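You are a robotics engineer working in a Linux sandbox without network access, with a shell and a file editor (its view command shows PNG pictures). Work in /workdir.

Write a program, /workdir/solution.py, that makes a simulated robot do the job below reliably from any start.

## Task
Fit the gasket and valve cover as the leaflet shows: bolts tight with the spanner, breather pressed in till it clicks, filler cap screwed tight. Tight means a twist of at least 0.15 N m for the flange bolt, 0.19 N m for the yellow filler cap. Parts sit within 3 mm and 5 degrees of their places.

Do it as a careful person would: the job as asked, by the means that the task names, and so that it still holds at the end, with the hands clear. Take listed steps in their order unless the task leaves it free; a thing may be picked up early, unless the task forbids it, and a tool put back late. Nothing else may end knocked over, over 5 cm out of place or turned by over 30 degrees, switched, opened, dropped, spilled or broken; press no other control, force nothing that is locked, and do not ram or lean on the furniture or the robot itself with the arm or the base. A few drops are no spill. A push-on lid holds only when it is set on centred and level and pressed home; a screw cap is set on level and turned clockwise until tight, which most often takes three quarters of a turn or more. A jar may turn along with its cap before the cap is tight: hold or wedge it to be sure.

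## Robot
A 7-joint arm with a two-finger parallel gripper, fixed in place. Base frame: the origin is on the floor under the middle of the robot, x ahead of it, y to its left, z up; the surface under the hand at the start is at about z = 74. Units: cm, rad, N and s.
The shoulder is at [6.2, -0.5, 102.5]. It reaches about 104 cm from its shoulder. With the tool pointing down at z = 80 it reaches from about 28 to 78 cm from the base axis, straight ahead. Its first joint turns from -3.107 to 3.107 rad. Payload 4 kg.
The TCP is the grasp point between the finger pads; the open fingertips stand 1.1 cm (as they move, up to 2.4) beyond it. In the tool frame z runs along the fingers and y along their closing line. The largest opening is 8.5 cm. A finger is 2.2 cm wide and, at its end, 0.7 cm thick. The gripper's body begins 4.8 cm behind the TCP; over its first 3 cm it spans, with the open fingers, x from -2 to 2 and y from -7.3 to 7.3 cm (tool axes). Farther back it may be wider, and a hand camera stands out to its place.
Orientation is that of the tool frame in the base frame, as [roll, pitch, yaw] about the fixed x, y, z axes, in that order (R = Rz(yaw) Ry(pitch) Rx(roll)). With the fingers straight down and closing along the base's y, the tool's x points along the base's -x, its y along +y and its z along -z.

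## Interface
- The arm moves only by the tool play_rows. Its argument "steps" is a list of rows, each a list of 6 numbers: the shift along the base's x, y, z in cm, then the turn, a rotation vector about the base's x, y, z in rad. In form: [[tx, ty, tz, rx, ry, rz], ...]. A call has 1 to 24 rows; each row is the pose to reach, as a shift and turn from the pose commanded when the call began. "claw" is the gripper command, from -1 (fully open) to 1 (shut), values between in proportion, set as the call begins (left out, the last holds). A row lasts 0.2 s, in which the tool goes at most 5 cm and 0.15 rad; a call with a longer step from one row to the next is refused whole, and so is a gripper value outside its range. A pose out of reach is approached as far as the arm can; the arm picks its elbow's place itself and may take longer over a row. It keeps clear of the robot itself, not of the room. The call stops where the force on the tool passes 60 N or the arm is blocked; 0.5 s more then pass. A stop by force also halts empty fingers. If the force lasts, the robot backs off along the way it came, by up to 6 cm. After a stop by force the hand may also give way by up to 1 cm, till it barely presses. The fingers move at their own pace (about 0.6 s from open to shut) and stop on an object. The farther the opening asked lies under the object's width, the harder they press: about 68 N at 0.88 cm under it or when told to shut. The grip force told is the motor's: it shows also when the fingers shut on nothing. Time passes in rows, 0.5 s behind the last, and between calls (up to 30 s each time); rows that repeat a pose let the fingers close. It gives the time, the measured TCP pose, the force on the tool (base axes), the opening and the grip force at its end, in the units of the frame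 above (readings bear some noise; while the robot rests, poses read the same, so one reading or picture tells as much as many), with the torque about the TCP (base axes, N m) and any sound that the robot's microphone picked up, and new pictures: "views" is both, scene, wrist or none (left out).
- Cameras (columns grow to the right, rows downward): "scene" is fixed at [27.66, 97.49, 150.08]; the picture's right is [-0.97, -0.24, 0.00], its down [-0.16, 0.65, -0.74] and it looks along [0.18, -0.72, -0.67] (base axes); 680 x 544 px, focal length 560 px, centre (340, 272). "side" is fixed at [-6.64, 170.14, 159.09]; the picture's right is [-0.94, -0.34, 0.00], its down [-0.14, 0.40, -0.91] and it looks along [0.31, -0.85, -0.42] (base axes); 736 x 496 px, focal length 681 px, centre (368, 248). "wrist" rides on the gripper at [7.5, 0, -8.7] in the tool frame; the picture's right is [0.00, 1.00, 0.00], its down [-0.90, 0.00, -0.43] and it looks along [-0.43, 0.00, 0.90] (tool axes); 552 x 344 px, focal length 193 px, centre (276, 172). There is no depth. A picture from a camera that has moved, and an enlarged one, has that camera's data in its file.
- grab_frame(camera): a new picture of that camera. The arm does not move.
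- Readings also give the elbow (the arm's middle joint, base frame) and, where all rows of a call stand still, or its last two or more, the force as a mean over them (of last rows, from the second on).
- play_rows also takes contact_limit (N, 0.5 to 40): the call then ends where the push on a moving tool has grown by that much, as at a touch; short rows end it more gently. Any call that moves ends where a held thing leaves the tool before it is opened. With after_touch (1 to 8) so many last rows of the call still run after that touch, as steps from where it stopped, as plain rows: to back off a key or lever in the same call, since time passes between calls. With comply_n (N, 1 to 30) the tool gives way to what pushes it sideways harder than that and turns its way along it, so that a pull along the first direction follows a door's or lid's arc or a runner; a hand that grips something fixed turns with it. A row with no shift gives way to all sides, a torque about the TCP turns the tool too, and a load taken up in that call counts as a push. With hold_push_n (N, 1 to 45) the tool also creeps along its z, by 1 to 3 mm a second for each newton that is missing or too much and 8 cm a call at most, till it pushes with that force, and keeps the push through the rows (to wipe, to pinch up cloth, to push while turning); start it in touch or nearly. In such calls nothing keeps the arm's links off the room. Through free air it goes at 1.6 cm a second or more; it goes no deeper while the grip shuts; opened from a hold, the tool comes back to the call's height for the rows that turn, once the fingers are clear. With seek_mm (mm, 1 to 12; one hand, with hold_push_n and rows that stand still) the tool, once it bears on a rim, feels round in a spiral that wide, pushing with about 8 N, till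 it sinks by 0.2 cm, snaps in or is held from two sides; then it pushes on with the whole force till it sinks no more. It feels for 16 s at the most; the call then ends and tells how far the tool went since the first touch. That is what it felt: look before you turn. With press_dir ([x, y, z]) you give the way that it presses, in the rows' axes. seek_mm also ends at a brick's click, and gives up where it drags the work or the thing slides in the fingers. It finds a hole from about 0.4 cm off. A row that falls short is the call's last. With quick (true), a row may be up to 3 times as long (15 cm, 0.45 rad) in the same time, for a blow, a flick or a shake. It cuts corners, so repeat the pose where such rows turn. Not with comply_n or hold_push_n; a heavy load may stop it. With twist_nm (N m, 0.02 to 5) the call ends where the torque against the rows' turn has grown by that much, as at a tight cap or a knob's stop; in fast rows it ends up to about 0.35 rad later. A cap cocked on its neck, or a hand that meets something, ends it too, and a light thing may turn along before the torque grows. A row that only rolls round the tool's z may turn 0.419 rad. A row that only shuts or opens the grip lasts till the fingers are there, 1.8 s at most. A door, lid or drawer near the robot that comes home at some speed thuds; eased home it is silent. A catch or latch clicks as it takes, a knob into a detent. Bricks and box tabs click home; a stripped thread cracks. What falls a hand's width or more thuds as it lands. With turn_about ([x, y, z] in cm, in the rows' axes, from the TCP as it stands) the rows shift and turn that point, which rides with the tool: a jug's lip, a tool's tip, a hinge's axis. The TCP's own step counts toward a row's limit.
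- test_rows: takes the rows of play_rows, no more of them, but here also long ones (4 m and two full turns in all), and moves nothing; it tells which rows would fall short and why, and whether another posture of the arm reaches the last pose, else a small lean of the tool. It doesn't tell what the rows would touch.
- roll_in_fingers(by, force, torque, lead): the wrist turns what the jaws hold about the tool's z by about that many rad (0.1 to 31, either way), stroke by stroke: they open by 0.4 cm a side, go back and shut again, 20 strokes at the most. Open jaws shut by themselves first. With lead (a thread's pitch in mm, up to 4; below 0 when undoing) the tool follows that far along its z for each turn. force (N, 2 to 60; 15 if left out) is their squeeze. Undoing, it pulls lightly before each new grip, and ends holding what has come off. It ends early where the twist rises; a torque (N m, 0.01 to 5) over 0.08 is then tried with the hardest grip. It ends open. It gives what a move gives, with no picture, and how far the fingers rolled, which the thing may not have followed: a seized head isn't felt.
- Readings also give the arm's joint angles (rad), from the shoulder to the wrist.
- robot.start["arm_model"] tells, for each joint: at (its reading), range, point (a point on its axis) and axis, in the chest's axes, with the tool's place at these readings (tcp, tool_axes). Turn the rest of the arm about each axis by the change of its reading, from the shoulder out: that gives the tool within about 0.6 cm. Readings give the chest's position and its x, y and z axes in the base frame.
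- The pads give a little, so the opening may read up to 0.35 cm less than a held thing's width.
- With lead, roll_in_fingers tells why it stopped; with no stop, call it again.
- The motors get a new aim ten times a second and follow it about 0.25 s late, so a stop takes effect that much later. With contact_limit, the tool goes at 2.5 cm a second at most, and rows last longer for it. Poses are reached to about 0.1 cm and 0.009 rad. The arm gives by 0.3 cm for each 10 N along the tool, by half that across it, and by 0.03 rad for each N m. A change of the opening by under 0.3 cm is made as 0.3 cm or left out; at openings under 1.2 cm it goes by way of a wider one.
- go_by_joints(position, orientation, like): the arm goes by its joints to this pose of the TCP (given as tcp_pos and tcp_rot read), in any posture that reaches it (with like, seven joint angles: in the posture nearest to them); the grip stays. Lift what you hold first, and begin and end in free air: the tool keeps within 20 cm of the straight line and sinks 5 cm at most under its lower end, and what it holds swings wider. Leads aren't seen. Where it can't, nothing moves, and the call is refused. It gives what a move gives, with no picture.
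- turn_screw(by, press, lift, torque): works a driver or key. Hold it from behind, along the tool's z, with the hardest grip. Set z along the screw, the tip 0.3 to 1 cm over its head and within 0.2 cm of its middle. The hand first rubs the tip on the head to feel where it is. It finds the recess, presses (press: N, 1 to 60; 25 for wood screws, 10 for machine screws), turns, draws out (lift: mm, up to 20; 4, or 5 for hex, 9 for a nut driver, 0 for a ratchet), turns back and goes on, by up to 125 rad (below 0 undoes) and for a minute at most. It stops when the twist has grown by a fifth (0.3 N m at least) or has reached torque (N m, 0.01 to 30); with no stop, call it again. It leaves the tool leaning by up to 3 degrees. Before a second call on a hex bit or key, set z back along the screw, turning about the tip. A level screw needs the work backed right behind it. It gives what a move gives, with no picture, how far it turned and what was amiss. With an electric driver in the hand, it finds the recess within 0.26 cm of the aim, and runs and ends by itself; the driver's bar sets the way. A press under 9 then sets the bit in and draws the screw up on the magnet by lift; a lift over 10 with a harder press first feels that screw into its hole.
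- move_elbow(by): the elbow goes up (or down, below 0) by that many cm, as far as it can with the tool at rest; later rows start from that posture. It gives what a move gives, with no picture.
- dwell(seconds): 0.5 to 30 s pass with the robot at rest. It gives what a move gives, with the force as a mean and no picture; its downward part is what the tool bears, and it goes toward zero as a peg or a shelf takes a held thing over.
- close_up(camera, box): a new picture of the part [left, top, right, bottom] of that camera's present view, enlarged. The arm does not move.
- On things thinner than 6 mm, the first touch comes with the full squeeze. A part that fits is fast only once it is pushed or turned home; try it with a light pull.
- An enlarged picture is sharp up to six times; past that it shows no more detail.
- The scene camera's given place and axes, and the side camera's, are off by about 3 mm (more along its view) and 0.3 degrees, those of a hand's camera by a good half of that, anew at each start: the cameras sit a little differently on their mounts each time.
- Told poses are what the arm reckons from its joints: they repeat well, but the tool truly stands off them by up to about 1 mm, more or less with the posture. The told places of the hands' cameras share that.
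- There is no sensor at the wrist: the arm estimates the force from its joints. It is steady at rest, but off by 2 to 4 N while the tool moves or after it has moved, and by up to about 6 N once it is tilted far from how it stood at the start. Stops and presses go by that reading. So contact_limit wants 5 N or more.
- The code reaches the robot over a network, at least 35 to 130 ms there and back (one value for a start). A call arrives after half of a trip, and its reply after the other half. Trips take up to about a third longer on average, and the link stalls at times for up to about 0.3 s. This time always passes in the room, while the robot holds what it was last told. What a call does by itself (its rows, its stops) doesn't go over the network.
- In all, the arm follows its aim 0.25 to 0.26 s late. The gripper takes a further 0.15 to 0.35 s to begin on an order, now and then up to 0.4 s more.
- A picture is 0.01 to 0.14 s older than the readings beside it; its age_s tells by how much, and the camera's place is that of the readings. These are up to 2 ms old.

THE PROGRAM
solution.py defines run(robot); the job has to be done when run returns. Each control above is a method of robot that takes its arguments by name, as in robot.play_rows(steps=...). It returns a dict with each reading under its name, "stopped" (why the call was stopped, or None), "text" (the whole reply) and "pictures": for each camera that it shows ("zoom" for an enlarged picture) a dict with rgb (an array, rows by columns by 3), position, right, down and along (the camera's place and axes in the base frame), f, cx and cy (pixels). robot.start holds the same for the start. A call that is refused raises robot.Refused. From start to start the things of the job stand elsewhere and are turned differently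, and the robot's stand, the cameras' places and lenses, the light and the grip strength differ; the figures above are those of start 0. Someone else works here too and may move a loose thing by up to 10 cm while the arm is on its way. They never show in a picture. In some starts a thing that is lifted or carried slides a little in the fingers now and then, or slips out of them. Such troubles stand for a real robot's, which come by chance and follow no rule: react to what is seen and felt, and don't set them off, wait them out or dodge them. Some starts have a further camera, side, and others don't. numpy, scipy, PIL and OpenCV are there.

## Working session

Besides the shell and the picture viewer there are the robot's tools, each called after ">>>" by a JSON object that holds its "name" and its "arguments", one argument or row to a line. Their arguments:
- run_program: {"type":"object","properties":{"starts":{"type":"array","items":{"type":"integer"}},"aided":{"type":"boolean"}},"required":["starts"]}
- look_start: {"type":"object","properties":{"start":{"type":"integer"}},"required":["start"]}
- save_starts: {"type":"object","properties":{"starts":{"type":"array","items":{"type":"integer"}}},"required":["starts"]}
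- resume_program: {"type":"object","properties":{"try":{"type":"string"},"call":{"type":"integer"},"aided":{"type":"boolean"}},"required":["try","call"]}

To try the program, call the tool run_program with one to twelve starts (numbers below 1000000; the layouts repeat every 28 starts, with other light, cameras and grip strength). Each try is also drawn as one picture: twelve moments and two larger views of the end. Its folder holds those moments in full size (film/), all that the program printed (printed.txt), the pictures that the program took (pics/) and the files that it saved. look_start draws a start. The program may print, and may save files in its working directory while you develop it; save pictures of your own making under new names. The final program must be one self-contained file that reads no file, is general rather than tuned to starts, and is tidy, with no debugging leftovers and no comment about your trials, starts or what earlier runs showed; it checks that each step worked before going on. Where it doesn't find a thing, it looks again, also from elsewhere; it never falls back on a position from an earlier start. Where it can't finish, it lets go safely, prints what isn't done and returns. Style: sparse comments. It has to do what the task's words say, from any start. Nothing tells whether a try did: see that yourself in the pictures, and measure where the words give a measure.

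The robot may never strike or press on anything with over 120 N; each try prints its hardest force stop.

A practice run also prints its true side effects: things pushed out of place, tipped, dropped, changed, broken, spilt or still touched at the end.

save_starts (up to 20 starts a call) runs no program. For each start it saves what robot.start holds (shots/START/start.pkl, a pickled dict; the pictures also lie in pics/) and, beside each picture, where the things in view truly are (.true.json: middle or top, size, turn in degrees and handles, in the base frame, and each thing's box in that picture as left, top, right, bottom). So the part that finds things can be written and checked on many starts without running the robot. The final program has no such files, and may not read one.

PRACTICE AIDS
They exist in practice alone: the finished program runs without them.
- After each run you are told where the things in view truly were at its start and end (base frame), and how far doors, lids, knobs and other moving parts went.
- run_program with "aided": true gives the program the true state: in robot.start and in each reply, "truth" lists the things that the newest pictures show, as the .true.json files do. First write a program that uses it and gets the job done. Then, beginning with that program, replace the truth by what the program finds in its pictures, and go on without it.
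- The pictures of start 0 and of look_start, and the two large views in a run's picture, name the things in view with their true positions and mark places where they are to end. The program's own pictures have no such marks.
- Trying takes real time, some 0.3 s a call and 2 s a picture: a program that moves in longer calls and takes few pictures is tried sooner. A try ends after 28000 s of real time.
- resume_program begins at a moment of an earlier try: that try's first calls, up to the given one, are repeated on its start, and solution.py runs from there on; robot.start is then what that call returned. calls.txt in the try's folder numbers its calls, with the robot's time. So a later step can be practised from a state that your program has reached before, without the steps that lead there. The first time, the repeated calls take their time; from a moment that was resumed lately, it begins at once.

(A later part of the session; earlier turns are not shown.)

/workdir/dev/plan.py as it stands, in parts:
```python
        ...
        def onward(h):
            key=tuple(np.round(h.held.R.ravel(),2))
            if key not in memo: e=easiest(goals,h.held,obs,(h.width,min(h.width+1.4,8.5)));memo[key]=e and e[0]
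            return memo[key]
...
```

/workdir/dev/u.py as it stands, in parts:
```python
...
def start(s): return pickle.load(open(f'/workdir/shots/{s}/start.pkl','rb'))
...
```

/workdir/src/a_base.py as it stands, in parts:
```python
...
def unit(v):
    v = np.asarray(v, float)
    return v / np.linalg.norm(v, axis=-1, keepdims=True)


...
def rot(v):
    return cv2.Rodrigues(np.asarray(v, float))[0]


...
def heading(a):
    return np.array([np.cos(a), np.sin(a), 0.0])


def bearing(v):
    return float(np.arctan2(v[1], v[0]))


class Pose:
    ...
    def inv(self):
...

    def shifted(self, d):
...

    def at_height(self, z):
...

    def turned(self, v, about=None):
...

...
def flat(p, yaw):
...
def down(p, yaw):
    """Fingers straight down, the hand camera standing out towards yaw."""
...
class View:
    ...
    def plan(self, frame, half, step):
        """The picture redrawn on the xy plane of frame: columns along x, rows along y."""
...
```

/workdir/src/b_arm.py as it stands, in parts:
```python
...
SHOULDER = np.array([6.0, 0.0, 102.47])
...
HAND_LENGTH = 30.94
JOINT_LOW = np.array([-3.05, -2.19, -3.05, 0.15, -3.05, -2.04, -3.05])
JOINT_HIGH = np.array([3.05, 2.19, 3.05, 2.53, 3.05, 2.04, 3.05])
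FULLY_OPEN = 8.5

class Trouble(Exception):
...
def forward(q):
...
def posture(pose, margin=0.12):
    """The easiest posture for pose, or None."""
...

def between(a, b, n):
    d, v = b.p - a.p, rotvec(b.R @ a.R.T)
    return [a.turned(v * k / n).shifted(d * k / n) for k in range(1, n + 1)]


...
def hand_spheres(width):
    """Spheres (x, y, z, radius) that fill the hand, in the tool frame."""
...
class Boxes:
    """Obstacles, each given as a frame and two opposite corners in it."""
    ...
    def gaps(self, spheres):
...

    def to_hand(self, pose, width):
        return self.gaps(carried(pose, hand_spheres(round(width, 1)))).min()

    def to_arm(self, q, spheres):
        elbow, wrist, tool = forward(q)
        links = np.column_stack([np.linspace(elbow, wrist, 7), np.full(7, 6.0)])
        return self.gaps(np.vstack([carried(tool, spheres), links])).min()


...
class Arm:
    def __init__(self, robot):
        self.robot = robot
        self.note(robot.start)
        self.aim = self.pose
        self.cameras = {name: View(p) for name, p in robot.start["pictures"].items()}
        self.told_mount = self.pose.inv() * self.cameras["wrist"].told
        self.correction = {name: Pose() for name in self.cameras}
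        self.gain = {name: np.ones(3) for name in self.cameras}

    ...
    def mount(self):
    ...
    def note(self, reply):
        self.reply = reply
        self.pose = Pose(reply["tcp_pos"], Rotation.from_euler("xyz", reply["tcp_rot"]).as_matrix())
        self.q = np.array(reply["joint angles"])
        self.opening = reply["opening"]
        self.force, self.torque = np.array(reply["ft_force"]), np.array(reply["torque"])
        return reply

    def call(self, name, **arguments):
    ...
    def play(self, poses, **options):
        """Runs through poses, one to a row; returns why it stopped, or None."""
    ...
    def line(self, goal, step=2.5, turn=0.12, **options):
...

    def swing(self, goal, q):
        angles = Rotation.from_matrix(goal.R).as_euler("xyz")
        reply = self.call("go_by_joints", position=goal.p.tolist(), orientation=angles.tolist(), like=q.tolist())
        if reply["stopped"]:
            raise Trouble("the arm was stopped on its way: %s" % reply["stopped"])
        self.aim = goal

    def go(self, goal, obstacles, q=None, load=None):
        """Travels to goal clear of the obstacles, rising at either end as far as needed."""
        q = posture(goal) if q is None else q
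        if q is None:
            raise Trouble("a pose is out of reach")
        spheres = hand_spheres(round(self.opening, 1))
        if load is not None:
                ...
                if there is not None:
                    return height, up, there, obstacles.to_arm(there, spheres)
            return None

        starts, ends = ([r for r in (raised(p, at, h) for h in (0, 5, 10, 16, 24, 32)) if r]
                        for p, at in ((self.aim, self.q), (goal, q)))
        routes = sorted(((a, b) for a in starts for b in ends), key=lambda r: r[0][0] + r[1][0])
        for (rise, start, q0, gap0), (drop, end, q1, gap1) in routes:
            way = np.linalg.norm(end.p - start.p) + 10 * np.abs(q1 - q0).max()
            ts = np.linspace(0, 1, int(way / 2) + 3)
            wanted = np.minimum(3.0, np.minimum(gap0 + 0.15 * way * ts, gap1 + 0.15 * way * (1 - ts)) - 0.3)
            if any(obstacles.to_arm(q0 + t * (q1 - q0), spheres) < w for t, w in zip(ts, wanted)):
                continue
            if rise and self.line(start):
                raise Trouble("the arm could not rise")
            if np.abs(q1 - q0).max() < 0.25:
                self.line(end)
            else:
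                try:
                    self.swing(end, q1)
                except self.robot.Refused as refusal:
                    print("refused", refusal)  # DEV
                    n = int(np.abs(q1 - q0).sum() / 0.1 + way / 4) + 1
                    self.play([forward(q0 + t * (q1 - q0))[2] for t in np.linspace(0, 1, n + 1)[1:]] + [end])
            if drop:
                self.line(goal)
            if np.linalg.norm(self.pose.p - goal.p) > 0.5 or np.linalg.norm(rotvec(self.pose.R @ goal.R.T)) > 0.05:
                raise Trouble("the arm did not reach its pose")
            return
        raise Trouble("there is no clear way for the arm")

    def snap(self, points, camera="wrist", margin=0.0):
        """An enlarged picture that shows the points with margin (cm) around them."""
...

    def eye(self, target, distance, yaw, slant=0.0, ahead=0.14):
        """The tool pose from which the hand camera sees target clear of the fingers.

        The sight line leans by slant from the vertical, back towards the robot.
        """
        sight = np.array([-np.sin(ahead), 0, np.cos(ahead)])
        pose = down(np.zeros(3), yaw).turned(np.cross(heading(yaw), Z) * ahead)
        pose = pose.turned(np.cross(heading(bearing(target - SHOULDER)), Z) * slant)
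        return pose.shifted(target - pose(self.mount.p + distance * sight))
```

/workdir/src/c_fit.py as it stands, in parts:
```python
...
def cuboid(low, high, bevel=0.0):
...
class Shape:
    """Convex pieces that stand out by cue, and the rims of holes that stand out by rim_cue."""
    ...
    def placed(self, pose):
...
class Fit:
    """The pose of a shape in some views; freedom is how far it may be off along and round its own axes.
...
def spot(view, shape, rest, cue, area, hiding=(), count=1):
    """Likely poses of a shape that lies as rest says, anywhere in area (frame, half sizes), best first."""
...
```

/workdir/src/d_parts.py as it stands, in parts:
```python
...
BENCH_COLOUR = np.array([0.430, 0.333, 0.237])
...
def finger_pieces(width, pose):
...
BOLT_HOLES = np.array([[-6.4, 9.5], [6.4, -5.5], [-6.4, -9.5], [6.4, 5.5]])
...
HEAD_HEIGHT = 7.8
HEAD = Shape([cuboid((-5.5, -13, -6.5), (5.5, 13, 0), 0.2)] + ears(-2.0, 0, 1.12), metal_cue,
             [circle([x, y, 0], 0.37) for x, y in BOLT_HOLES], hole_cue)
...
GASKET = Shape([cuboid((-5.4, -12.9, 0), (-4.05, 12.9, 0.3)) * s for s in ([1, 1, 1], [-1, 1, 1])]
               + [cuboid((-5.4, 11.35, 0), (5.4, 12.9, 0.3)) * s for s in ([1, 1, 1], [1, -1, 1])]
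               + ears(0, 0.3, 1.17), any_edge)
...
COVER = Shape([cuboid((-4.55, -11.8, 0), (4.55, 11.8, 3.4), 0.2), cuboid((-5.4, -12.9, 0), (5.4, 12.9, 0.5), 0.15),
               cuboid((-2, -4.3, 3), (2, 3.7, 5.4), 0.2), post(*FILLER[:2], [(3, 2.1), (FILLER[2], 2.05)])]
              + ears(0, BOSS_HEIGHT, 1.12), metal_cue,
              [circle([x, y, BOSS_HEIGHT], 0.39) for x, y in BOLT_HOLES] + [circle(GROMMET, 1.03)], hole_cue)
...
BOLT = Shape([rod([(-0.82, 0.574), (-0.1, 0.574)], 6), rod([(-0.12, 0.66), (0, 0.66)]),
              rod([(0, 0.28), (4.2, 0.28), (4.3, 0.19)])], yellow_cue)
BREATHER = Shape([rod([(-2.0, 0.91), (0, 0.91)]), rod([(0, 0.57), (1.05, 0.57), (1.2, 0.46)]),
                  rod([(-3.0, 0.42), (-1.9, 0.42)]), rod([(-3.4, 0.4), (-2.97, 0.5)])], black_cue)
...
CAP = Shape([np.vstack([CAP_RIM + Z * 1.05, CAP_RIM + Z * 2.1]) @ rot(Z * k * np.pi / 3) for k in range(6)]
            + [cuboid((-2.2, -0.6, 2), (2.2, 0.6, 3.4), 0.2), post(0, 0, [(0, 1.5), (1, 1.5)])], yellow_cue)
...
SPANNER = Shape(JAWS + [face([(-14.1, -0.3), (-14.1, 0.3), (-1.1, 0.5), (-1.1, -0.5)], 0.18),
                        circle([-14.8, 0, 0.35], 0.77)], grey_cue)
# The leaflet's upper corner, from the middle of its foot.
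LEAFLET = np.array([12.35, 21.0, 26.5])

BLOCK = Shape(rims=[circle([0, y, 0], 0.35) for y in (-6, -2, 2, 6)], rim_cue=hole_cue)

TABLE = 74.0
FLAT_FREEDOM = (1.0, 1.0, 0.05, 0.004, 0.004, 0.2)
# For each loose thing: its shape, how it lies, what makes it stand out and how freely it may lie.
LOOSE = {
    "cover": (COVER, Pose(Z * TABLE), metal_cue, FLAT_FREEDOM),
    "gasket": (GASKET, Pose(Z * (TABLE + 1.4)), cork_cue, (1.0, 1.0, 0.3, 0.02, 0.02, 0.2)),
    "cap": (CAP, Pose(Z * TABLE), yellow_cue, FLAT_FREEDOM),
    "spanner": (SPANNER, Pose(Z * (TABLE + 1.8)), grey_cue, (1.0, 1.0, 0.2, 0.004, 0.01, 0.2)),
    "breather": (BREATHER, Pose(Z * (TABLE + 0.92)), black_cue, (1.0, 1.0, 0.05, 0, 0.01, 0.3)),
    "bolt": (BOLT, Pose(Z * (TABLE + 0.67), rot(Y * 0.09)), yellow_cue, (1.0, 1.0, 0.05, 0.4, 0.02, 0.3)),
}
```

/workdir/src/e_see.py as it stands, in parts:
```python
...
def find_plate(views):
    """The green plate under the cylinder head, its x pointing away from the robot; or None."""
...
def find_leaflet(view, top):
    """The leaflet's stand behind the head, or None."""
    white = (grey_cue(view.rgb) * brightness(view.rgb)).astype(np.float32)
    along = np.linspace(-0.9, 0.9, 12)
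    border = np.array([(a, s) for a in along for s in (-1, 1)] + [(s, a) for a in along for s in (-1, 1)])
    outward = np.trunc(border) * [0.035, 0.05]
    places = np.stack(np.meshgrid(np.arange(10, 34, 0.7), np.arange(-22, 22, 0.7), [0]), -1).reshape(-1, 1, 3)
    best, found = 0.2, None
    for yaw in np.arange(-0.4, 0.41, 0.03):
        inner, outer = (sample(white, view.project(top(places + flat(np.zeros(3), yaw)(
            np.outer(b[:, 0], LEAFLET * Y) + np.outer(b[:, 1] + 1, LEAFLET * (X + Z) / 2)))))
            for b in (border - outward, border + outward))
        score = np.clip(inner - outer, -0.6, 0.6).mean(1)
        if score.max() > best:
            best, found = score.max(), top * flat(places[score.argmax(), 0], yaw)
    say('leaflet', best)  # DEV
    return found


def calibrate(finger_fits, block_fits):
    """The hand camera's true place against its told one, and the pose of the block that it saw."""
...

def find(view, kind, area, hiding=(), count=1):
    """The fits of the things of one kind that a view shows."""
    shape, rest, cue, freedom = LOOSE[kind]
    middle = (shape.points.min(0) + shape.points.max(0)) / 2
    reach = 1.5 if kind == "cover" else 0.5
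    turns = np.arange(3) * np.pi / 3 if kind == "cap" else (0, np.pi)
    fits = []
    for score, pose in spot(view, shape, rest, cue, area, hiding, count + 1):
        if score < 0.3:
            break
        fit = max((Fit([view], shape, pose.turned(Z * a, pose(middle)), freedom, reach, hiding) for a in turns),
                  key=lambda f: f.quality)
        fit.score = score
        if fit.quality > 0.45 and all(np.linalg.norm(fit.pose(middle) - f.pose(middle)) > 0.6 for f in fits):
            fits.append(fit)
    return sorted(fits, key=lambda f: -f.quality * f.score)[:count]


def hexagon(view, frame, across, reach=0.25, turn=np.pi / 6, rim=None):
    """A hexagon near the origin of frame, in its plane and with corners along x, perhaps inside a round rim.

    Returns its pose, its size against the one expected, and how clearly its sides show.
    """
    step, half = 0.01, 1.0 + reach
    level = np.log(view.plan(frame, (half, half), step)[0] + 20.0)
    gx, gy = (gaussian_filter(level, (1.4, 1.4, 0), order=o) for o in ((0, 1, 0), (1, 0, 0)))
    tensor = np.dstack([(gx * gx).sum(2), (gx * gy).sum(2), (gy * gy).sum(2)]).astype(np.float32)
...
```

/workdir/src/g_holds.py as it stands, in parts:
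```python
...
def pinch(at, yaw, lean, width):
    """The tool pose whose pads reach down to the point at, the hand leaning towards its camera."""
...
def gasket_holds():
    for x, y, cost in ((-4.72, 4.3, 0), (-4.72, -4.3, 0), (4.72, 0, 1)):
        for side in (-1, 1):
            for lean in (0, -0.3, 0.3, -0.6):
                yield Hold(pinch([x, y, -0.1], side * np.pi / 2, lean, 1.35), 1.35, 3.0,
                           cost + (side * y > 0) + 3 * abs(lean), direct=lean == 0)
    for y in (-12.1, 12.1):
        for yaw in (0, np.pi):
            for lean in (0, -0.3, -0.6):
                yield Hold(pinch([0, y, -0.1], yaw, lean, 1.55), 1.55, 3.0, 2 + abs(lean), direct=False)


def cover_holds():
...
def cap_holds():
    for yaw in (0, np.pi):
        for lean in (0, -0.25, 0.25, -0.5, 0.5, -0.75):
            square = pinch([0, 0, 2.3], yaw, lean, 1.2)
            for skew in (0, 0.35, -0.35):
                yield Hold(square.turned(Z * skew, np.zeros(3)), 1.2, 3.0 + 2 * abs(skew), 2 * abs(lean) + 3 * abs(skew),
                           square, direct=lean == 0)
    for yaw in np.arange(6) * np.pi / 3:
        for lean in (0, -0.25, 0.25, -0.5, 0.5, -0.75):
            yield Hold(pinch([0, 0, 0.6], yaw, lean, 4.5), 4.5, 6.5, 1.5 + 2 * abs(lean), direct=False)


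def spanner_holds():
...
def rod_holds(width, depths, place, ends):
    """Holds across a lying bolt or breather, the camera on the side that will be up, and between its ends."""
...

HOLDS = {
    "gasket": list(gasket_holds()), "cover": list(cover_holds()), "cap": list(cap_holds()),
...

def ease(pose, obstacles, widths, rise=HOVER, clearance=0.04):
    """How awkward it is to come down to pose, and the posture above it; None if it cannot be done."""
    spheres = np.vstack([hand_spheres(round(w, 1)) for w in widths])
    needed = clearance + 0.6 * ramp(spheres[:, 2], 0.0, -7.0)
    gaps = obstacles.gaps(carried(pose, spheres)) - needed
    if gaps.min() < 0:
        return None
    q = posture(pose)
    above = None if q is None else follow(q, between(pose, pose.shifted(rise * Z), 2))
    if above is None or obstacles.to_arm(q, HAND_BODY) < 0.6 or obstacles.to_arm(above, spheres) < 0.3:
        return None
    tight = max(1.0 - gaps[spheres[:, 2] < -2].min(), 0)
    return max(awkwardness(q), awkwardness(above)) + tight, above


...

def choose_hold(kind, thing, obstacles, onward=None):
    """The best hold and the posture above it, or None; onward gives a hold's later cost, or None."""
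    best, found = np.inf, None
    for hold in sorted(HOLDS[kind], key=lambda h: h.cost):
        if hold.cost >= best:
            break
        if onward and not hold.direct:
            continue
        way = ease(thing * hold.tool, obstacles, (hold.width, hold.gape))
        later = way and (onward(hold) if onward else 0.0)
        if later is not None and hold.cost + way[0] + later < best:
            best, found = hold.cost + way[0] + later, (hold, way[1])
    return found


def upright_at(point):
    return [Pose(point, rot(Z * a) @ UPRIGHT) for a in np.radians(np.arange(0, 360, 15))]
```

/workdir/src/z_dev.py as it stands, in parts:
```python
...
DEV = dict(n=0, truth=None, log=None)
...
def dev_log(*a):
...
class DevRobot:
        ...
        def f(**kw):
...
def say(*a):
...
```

View /workdir/dev/v.png

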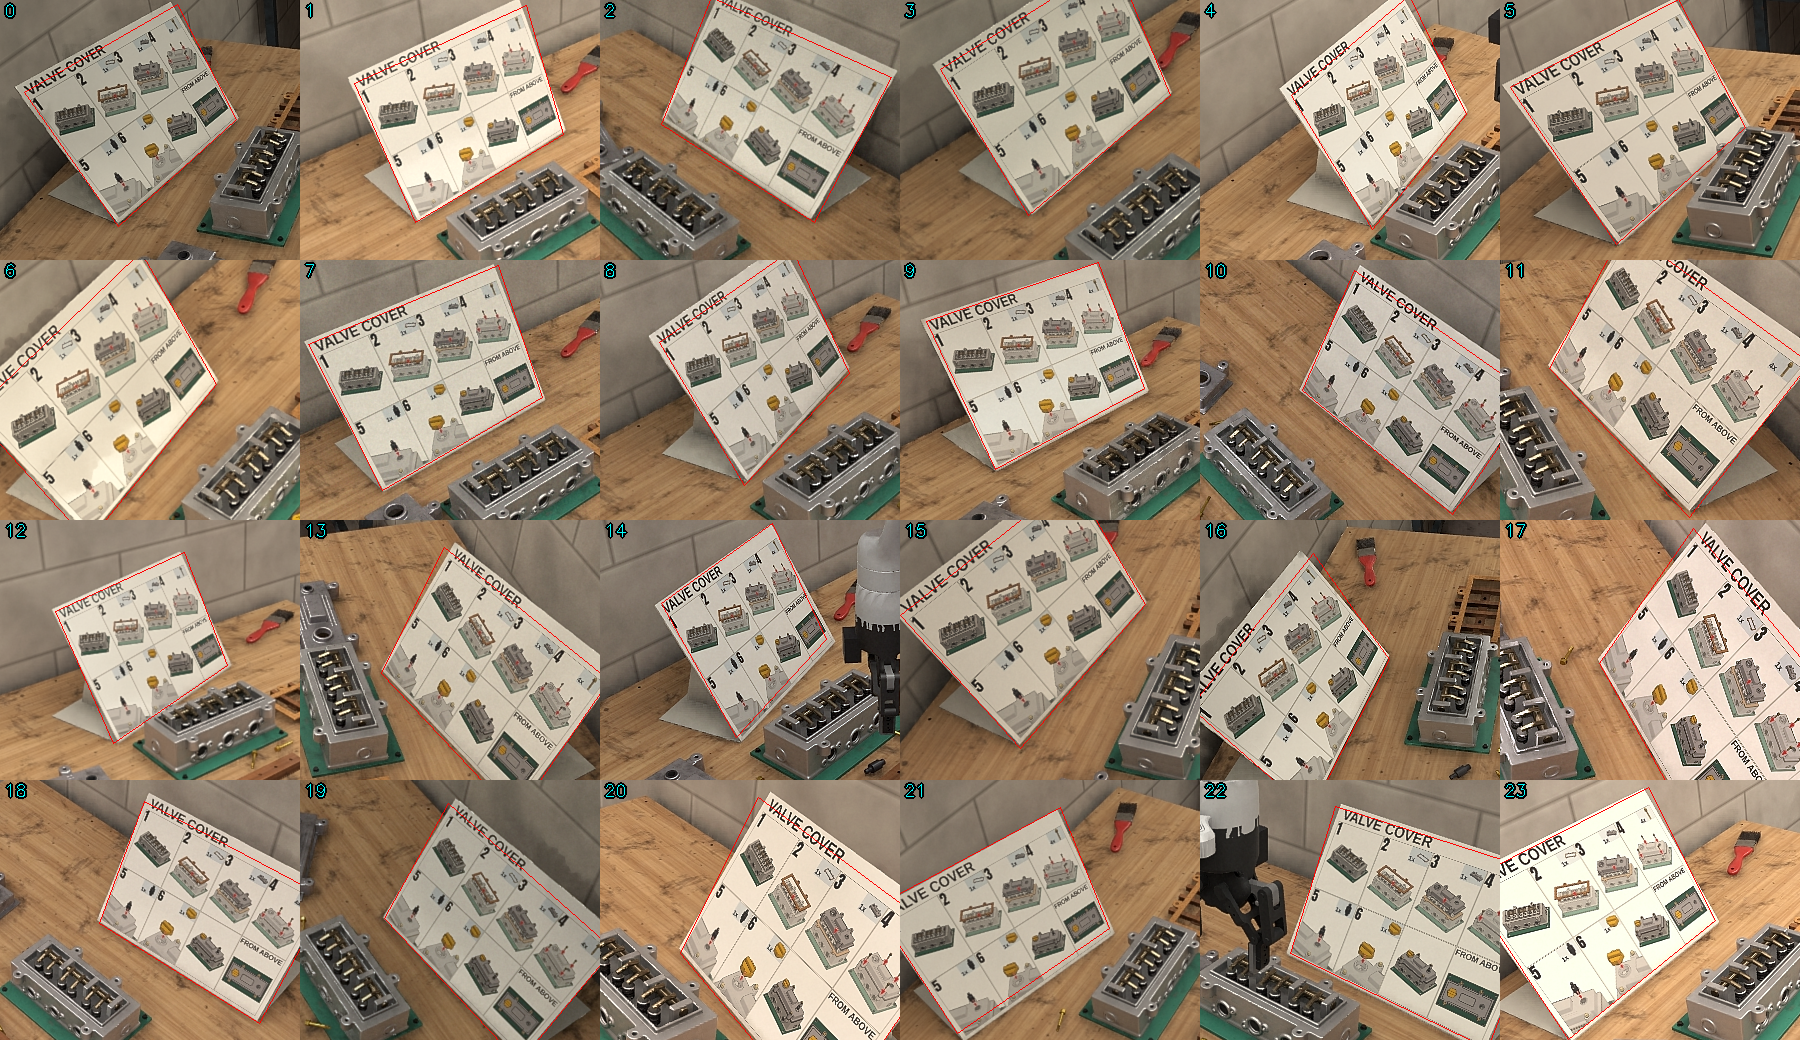

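```bash
cd /workdir && cp -r src src_old && python3 - <<'E'
import re
def sub(path, a, b):
    s=open(path).read(); assert a in s,(path,a); open(path,'w').write(s.replace(a,b))
def cut(path, a, b, new):
    s=open(path).read(); i=s.index(a); j=s.index(b,i) if b else len(s); open(path,'w').write(s[:i]+new+s[j:])
open('dev/ed.py','w').write('''def sub(path, a, b):
    path='/workdir/src/'+path; s=open(path).read(); assert s.count(a)>=1,(path,a); open(path,'w').write(s.replace(a,b))
def cut(path, a, b, new):
    path='/workdir/src/'+path; s=open(path).read(); i=s.index(a); j=s.index(b,i+1) if b else len(s); open(path,'w').write(s[:i]+new+s[j:])
''')
sub('src/d_parts.py','[12.35, 21.0, 26.5]','[12.7, 21.0, 27.7]')
sub('src/e_see.py','[0.035, 0.05]','[0.025, 0.035]')
A='src/b_arm.py'
sub(A,'-3.05, 0.15, -3.05','-3.05, 0.08, -3.05')
sub(A,'def between(a, b, n):','''def straightened(q0, q1, depth=3):
    """Postures on from q0 to q1, between which joint moves keep the tool near the straight line."""
    q, aim = (q0 + q1) / 2, (forward(q0)[2].p + forward(q1)[2].p) / 2
    if not depth or (np.linalg.norm(forward(q)[2].p - aim) < 3.5 and np.abs(q1 - q0)[:6].max() < 1.5):
        return [q1]
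    for _ in range(5):
        p = forward(q)[2].p
        J = np.column_stack([(forward(q + 1e-4 * e)[2].p - p) / 1e-4 for e in np.eye(7)])
        q = np.clip(q + J.T @ np.linalg.solve(J @ J.T + 30 * np.eye(3), aim - p), JOINT_LOW + 0.2, JOINT_HIGH - 0.2)
    return straightened(q0, q, depth - 1) + straightened(q, q1, depth - 1)


def between(a, b, n):''')
cut(A,'    def swing(','    def go(','''    def swing(self, goal, q):
        angles = Rotation.from_matrix(goal.R).as_euler("xyz")
        try:
            stop = self.call("go_by_joints", position=goal.p.tolist(), orientation=angles.tolist(), like=q.tolist())
            self.aim = self.pose if stop else goal
        except self.robot.Refused as refusal:
            say("refused", refusal, self.q, q)  # DEV
            way = np.linspace(self.q, q, int(np.abs(q - self.q).sum() / 0.04) + 2)
            stop = self.play([forward(at)[2] for at in way[1:]] + [goal], contact_limit=25)
        if stop:
            raise Trouble("the arm was stopped on its way: %s" % stop)

''')
sub(A,'''        self.aim = self.pose
        return reply
''','''        self.aim = self.pose
        return reply["stopped"]
''')
cut(A,'            way = np.linalg.norm(end.p - start.p)','            if drop:','''            stops = straightened(q0, q1)
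            way = [at for a, b in zip([q0] + stops, stops)
                   for at in np.linspace(a, b, int((np.abs(b - a) * LEVERS).max() / 2) + 2)]
            gone = 0.3 * np.arange(len(way))
            wanted = np.minimum(3.0, np.minimum(gap0 + gone, gap1 + gone[::-1]) - 0.3)
            if any(obstacles.to_arm(at, spheres) < gap for at, gap in zip(way, wanted)):
                continue
            if rise and self.line(start):
                raise Trouble("the arm could not rise")
            for at in stops[:-1]:
                self.swing(forward(at)[2], at)
            if np.abs(q1 - q0).max() < 0.25:
                self.line(end)
            else:
                self.swing(end, q1)
''')
sub(A,'FULLY_OPEN = 8.5','LEVERS = np.array([70, 70, 40, 50, 35, 35, 12])\nFULLY_OPEN = 8.5')
cut(A,'    def to_hand(','    def to_arm(','')
cut(A,'    def eye(',None,'''    def eye(self, target, distance, yaw, tilt):
        """The tool pose from which the hand camera sees target clear of the fingers, tilted from straight above."""
        ahead = 0.14
        sight = np.array([-np.sin(ahead), 0, np.cos(ahead)])
        pose = down(np.zeros(3), yaw).turned(np.cross(heading(yaw), Z) * ahead).turned(tilt)
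        return pose.shifted(target - pose(self.mount.p + distance * sight))
''')
sub(A,'''        self.force, self.torque = ''','''        self.heard += reply["text"].partition("heard:")[2].partition("\\n")[0]
        self.force, self.torque = ''')
sub(A,'''        self.robot = robot
''','''        self.robot, self.heard = robot, ""
''')
cut('src/d_parts.py','TABLE = 74.0',None,'''TABLE = 74.0
FLAT_FREEDOM = (1.0, 1.0, 0, 0, 0, 0.25)


class Part:
    """A loose thing: its shape, how it lies, what makes it stand out, and how many there are."""

    def __init__(self, name, shape, rest, cue, count=1):
        self.name, self.shape, self.rest, self.cue, self.count = name, shape, rest, cue, count
        self.large = np.ptp(shape.points[:, 1]) > 20
        self.round = shape in (BOLT, BREATHER)
        self.freedom = np.add(FLAT_FREEDOM, (0, 0, 0, 0.4 * (shape is BOLT), 0, 0))

    def apart(self, a, b):
        """How far the thing's ends lie apart between two poses."""
        points = self.shape.points * (X if self.round else 1)
        return np.linalg.norm(a(points) - b(points), axis=1).max()

    def boxes(self, pose):
        return [(pose, piece.min(0), piece.max(0)) for piece in self.shape.pieces]


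gasket = Part("gasket", GASKET, Pose(Z * (TABLE + 1.4)), cork_cue)
cover = Part("cover", COVER, Pose(Z * TABLE), metal_cue)
bolt = Part("bolt", BOLT, Pose(Z * (TABLE + 0.66), rot(Y * 0.09)), yellow_cue, len(BOLT_HOLES))
spanner = Part("spanner", SPANNER, Pose(Z * (TABLE + 1.8)), grey_cue)
breather = Part("breather", BREATHER, Pose(Z * (TABLE + 0.93)), black_cue)
cap = Part("filler cap", CAP, Pose(Z * TABLE), yellow_cue)
PARTS = (gasket, cover, bolt, spanner, breather, cap)
''')
cut('src/e_see.py','def find(view','def hexagon(','''def unrolled(pose):
    """The pose turned about its x so that its y is level."""
    y = unit(np.cross(Z, pose.R[:, 0]))
    return Pose(pose.p, np.column_stack([pose.R[:, 0], y, np.cross(pose.R[:, 0], y)]))


def find(view, part, area, hiding=()):
    """The fits of what looks like the part in a view, lying in area (frame, half sizes)."""
    shape = part.shape
    turns = np.arange(3) * np.pi / 3 if part is cap else (0, np.pi)
    rest = part.rest.shifted(Z * (area[0].p[2] - TABLE))
    fits = []
    for score, pose in spot(view, shape, rest, part.cue, area, hiding, part.count + 1):
        if score < 0.3:
            break
        fit = max((Fit([view], shape, pose.turned(Z * a, pose(shape.middle)), part.freedom,
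                       1.5 if part is cover else 0.5, hiding) for a in turns), key=lambda f: f.quality)
        fit.score = score * fit.quality
        if fit.quality > 0.4:
            fits.append(fit)
    return fits


''')
E
cat > src/f_bench.py <<'E'


# ---------------------------------------------------------------- keeping track of the bench

# What is fixed round the cylinder head, as boxes from the middle of its foot.
FIXTURES = ([((-27, -64, -5), (60, 64, 0)), ((-9, -14, 0), (9, 14, 0.8)),
             ((-5.5, -13, 0), (5.5, 13, HEAD_HEIGHT)), ((-1.9, -11, 0), (1.9, 11, HEAD_HEIGHT + 2.6)),
             ((-19, -8, 0), (-16, 8, 2.2)), ((-19, -10, 0), (-16, 10, 0.4)),
             ((-19, 19.5, 0), (-16, 22.5, 2.2)), ((-19, 17.7, 0), (-16, 24.3, 0.4)),
             ((-19, -33, 0), (-16, -21, 0.9)), ((-2.2, -38.5, 0), (0.2, -22.5, 0.9))]
            + [((-8.7, y - 31.1, 0), (6.7, y - 29.9, 1.4)) for y in (-7.4, -2, 2, 7.4)]
            + [((x - 1.1, y - 1.1, HEAD_HEIGHT - 2), (x + 1.1, y + 1.1, HEAD_HEIGHT)) for x, y in BOLT_HOLES])
SURVEY = ((-12, -26), (-15, 8), (-14, 42), (6, 32))
SURVEY_AGAIN = ((10, 4), (6, -18), (-19, -10), (-19, 24), (0, 20), (0, 52), (-8, -46))
OUTLOOKS = sorted(((turn, back, aside, more) for turn in (0, 0.4, -0.4, 0.9, -0.9, 1.5, -1.5, np.pi)
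                   for back in (0, 0.15, -0.15, 0.3, -0.3, 0.45, 0.6, 0.8) for aside in (0, 0.2, -0.2, 0.5, -0.5)
                   for more in (0, 4, 9)), key=lambda o: abs(o[0]) + 2 * np.hypot(o[1], o[2]) + 0.08 * o[3])


def corners(frame, x, y):
    return frame([[i * x, j * y, 0] for i in (-1, 1) for j in (-1, 1)])


class Bench:
    """What is where, and the looking that finds it out."""

    def __init__(self, arm):
        self.arm = arm
        self.head = self.leaflet = None
        self.loose = {part: [] for part in PARTS}
        self.fitted = {part: [] for part in PARTS}

    @property
    def top(self):
        return self.head.at_height(TABLE)

    def obstacles(self, skip=None):
        items = [(self.top, low, high) for low, high in FIXTURES]
        items += [(self.leaflet, (LEAFLET[0] * t - 1, -LEAFLET[1] - 1.5, 0), (20, LEAFLET[1] + 1.5, LEAFLET[2] * t + 4.5))
                  for t in np.arange(7) / 7]
        for part in PARTS:
            for pose in self.loose[part] + self.fitted[part]:
                items += part.boxes(pose) if pose is not skip else []
        return Boxes(items)

    def hiding(self):
        return HEAD.placed(self.head) + [piece for pose in self.fitted[cover] for piece in COVER.placed(pose)]

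    def go(self, goal, q=None, load=None):
        self.arm.go(goal, self.obstacles(), q, load)

    def look(self, target, distance, yaw=None, unlike=None):
        """Brings the hand camera to see target as steeply as it can, and well aside from the view unlike."""
        outward = heading(bearing(target - SHOULDER))
        yaw = bearing(outward) if yaw is None else yaw
        obstacles = self.obstacles()
        for turn, back, aside, more in OUTLOOKS:
            tilt = np.cross(outward, Z) * back + outward * aside
            sight = rot(tilt) @ Z
            if unlike and sight @ unit(unlike.pose.p - target) > np.cos(0.42):
                continue
            pose = self.arm.eye(target, distance + more, yaw + turn, tilt)
            q = posture(pose, 0.25)
            beam = np.array([np.r_[target + sight * d, 1.0] for d in range(5, 18, 2)])
            if q is not None and obstacles.gaps(beam).min() > 0 and obstacles.to_arm(q, hand_spheres(FULLY_OPEN)) > 2:
                return self.arm.go(pose, obstacles, q)
        raise Trouble("a place cannot be looked at")

    def balance(self, view, camera):
        rgb, seen = view.plan(self.top * Pose([-8, 0, 0]), (17, 60), 0.5)
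        colour = np.median(rgb[seen], 0)
        self.arm.gain[camera] = self.arm.gain[camera] * BENCH_COLOUR * colour.sum() / colour

    def find_head(self):
        arm = self.arm
        plate = find_plate([arm.cameras["scene"], arm.cameras["wrist"]])
        if plate is None:
            raise Trouble("the cylinder head was not found")
        self.head = plate.at_height(TABLE + HEAD_HEIGHT)
        self.balance(arm.cameras["scene"], "scene")
        self.leaflet = find_leaflet(arm.snap(plate.p, "scene", 999), self.top) or self.top * Pose(13 * X)
        self.look(self.top([-12, 0, 0]), 42, self.head.yaw)
        self.balance(arm.snap(self.head.p, margin=999), "wrist")
        self.head = Fit([arm.snap(corners(self.head, 7.6, 13), margin=3)], HEAD, self.head, (2, 2, 0, 0, 0, 0.1), 2.0).pose
        pads = Shape([finger_pieces(arm.opening, Pose())[k] for k in (0, 1, 4, 5)], finger_cue)
        fingers = Fit([arm.snap(arm.pose(pads.points), margin=0.3)], pads, arm.pose, [0.3] * 3 + [0.005] * 3, 0.4)
        block, fits = self.top * Pose([-17.5, 0, 2.2]), []
        for turn in (1.4, 0, -1.4):
            self.look(block.p, 24, self.head.yaw + turn)
            fits.append(Fit([arm.snap(block(BLOCK.points), margin=2)], BLOCK, block, (1, 1, 0.3, 0, 0, 0.05), 0.7))
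        arm.correction["wrist"], block = calibrate([fingers], fits)
        dev_log('cal', fingers.quality, *[f.quality for f in fits])  # DEV
        self.look(self.head.p, 27, self.head.yaw)
        fit = Fit(self.tiles(self.head), HEAD, self.head, (1, 1, 0, 0, 0, 0.05), 0.8)
        self.head = fit.pose
        say('head', self.head, fit.quality, 'corr', arm.correction["wrist"], 'block', self.head.inv() * block)  # DEV

    def tiles(self, frame, height=0.0):
        """Enlarged pictures of the two ends of the head, the gasket or the cover."""
        return [self.arm.snap(frame(cuboid((-7.6, 3 * s, 0), (7.6, 13 * s, height))), margin=1) for s in (-1, 1)]

    def pictures(self, part, pose):
        if part.large:
            return self.tiles(pose, part.shape.points[:, 2].max())
        return [self.arm.snap(pose(part.shape.points), margin=1.0)]

    def scan(self, place, parts):
        area = self.top * Pose([place[0], place[1], 0])
        self.look(area.p, 42, self.head.yaw)
        view = self.arm.snap(corners(area, 15, 24))
        return {part: find(view, part, (area, (20, 28)), self.hiding()) for part in parts}

    def unknown(self, part, fits):
        for fit in sorted(fits, key=lambda f: -f.score):
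            middle = part.shape.middle
            if all(np.linalg.norm(fit.pose(middle) - pose(middle)) > 1.0 for pose in self.loose[part]):
                yield unrolled(fit.pose)

    def survey(self):
        scans = [self.scan(place, PARTS) for place in SURVEY]
        for part in PARTS:
            for pose in self.unknown(part, [fit for scan in scans for fit in scan[part]]):
                if len(self.loose[part]) < part.count:
                    self.loose[part].append(pose)
            dev_log(part.name, *[(np.round(f.pose.p[:2]).tolist(), round(float(f.score), 2), round(float(f.quality), 2)) for s in scans for f in s[part]])  # DEV
        say('survey', *[dev_err(part, pose) for part in PARTS for pose in self.loose[part]])  # DEV

    def measure(self, part, guess):
        """The pose of a part that lies near guess, from two sides; None if it is not there."""
        shape, distance = part.shape, 26 if part.large else 20
        hiding = self.hiding() if guess.p[2] < self.head.p[2] - 1 else []
        self.look(guess(shape.middle), distance)
        views = self.pictures(part, guess)
        turns = (0, np.pi) if part.round else np.arange(3) * np.pi / 3 if part is cap else (0,)
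        fit = max((Fit(views, shape, guess.turned(Z * a, guess(shape.middle)), part.freedom + ASKEW, 0.6, hiding)
                   for a in turns), key=lambda f: f.quality)
        if fit.quality < 0.4:
            say('not there', part.name, fit.quality)  # DEV
            return None
        self.look(fit.pose(shape.middle), distance, unlike=views[0])
        views += self.pictures(part, fit.pose)
        free = Fit(views, shape, fit.pose, part.freedom + ASKEW, 0.5, hiding)
        lying = Fit(views, shape, flat(free.pose.p * [1, 1, 0], free.pose.yaw) * part.rest, part.freedom, 0.3, hiding)
        fit = lying if part.apart(free.pose, lying.pose) < (0.25 if part.round else 0.6) else free
        say('measure', part.name, fit is lying, part.apart(free.pose, lying.pose), free.quality, lying.quality, dev_err(part, fit.pose))  # DEV
        return None if free.quality < 0.4 else unrolled(fit.pose) if part.round else fit.pose

    def locate(self, part, guess=None):
        """Where a loose part lies now. If it is not at guess, it is looked for nearby and then all over."""
        places = SURVEY + SURVEY_AGAIN
        pose = guess and self.measure(part, guess)
        if guess:
            self.loose[part].remove(guess)
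            places = (self.top.inv()(guess(part.shape.middle)),) + places
        for place in places:
            if not pose:
                candidates = self.unknown(part, self.scan(place, [part])[part])
                pose = next(filter(None, (self.measure(part, candidate) for candidate in candidates)), None)
        if not pose:
            raise Trouble("the %s was not found" % part.name)
        self.loose[part].append(pose)
        return pose
E
python3 - <<'E'
exec(open('/workdir/dev/ed.py').read())
sub('d_parts.py','FLAT_FREEDOM = (1.0, 1.0, 0, 0, 0, 0.25)\n','FLAT_FREEDOM = (1.0, 1.0, 0, 0, 0, 0.25)\nASKEW = (0, 0, 0.3, 0.03, 0.08, 0)\n')
sub('g_holds.py','direct=lean == 0)\n    for y in (-12.1','direct=abs(lean) < 0.4)\n    for y in (-12.1')
sub('g_holds.py','''                           square, direct=lean == 0)''','''                           square)''')
sub('g_holds.py','1.5 + 2 * abs(lean), direct=False)','1.5 + 2 * abs(lean))')
sub('g_holds.py','pinch([0, 0, 0.6], yaw, lean, 4.5)','pinch([0, 0, 0.8], yaw, lean, 4.5)')
cut('g_holds.py','HOLDS = {','def ease(','''HOLDS = {part: sorted(holds, key=lambda hold: hold.cost) for part, holds in (
    (gasket, gasket_holds()), (cover, cover_holds()), (cap, cap_holds()), (spanner, spanner_holds()),
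    (bolt, rod_holds(0.58, (0.42, 0.3, 0.18), lambda lean: 1.3 + 0.3 * abs(lean), (-0.83, 4.3))),
    (breather, rod_holds(1.9, (0.75, 0.5, 0.25), lambda lean: -1.3 - 0.5 * abs(lean), (-3.4, 1.2))))}


''')
cut('g_holds.py','def choose_hold','def upright_at','''def choose_hold(holds, thing, obstacles, onward):
    """The best of the holds as (cost, hold, posture above it), or None; onward gives a hold's later cost, or None."""
    best = None
    for hold in holds:
        if best and hold.cost >= best[0]:
            break
        way = ease(thing * hold.tool, obstacles, (hold.width, hold.gape))
        later = way and onward(hold)
        if later is not None and (not best or hold.cost + way[0] + later < best[0]):
            best = hold.cost + way[0] + later, hold, way[1]
    return best


''')
E
cat exp/e8.py | head -40; grep -h "roll" runs/011_start16/log.txt | cut -c1-420 | head -4
```

```text
def run(robot):
    robot = DevRobot(robot)
    j = Job(robot); arm, b = j.arm, j.bench
    at = dev_resume(j); arm.aim = arm.pose
    scene = lambda p, m=4: arm.snap(p, 'scene', m)
    mouth = b.cover(np.r_[BOLT_HOLES[0], BOSS_HEIGHT])
    b.loose['spanner'][0] = (b.loose['spanner'][0] * Pose([14.8, 0, 0])).at_height(75.8)
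    hold, held = j.take('spanner', b.loose['spanner'][0], [flat(mouth + Z, 0)])
    jaw = lambda: arm.pose * held
    arm.snap(jaw().p, margin=1.5)
    H = flat([50.68, 14.47, 86.35], np.radians(11))
    goal = H * flat([0, 0, 0], -JAW_ANGLE)
    off = goal.shifted(-2.2 * H.R[:, 0])
    b.go(off.shifted(3 * Z) * held.inv(), load=j.load('spanner', held))
    arm.line(off * held.inv())
    v = arm.snap([jaw().p, H.p], margin=1.4); scene(mouth); say(tru('spanner'))
    P, s, q = hexagon(v, H.at_height(86.6), .98); say('hex', P, s, q)
    f = Fit([v], Shape(SPANNER.pieces, any_edge), jaw(), (.3, .1, .1, 0, 0, .01), .25); say('jaw', jaw().inv() * f.pose, f.quality)
    held = arm.pose.inv() * f.pose
    H = P.at_height(86.35)
    def attempt(dy, a):
        goal = H * flat([0, dy, 0], np.radians(a) - JAW_ANGLE)
        d = heading(H.yaw + np.radians(a))
        arm.settle(goal.shifted(-1.7 * d) * held.inv(), held.p)
        e = H.inv() * jaw()
        stop = arm.line(goal * held.inv(), step=.2, contact_limit=10)
        say((dy, a), e, '->', H.inv() * jaw(), bool(stop), arm.force, arm.torque)
        arm.snap(H.p, margin=1.4)
        return d
    for t in ((0, 0), (.1, 0), (-.2, 0), (0, 5), (0, -8)):
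        arm.shift(-1.8 * attempt(*t), step=.4)
    attempt(0, 0); scene(mouth); say(tru('spanner'))
    j.H, j.held = H, held
    dev_mark(j, 'on')
    for k in range(24):
        arm.play([arm.aim.turned(-Z * np.radians(2 if k < 12 else 4), H.p)] * 4)
        t = arm.torque[2] + np.cross(arm.pose.p - H.p, arm.force)[2] / 100
        if k % 3 == 2: arm.snap(H.p, margin=1.4)
        say(k, np.degrees(jaw().yaw + JAW_ANGLE), t, arm.torque[2], [x[1] for x in tru('bolt') if x[0][2] > 80] + [x[1] for x in tru('spanner')] if k % 3 == 2 else '', arm.reply.get('heard', ''))
MARK roll0 102
103 268.8 roll {'by': 31, 'force': 15, 'torque': 0.05, 'lead': 1.0} [50.66, 14.46, 88.51] [3.14, 0.012, 2.951] F [2.0, 1.3, 0.6] T [-0.2, 0.33, 0.09] o 1.63 0.0  ['mean force: [2.15, 1.08, 0.64]', 'fingers rolled: 17.453', 'strokes: 6'] _run_code/_run_module_as_main q [0.922, 0.703, 0.99, 1.71, -0.658, 1.082, -3.053]
MARK roll1 134
135 324.4 roll {'by': 31, 'force': 15, 'torque': 0.05, 'lead': 1.0} [63.55, -0.69, 88.74] [-3.141, -0.004, 1.569] F [1.8, -0.9, -0.1] T [-0.04, 0.17, -0.03] o 0.0 53.4 the jaws are shut, and hold nothing ['mean force: [1.81, -0.93, -0.2]', 'fingers rolled: 0.0', 'strokes: 0', 'stopped: the jaws are shut, and hold nothing'] _run_code/_run_module_as_main q [-0.028, 0.763, -0.021, 1.243, 0.012, 1.138, 1.576]
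```

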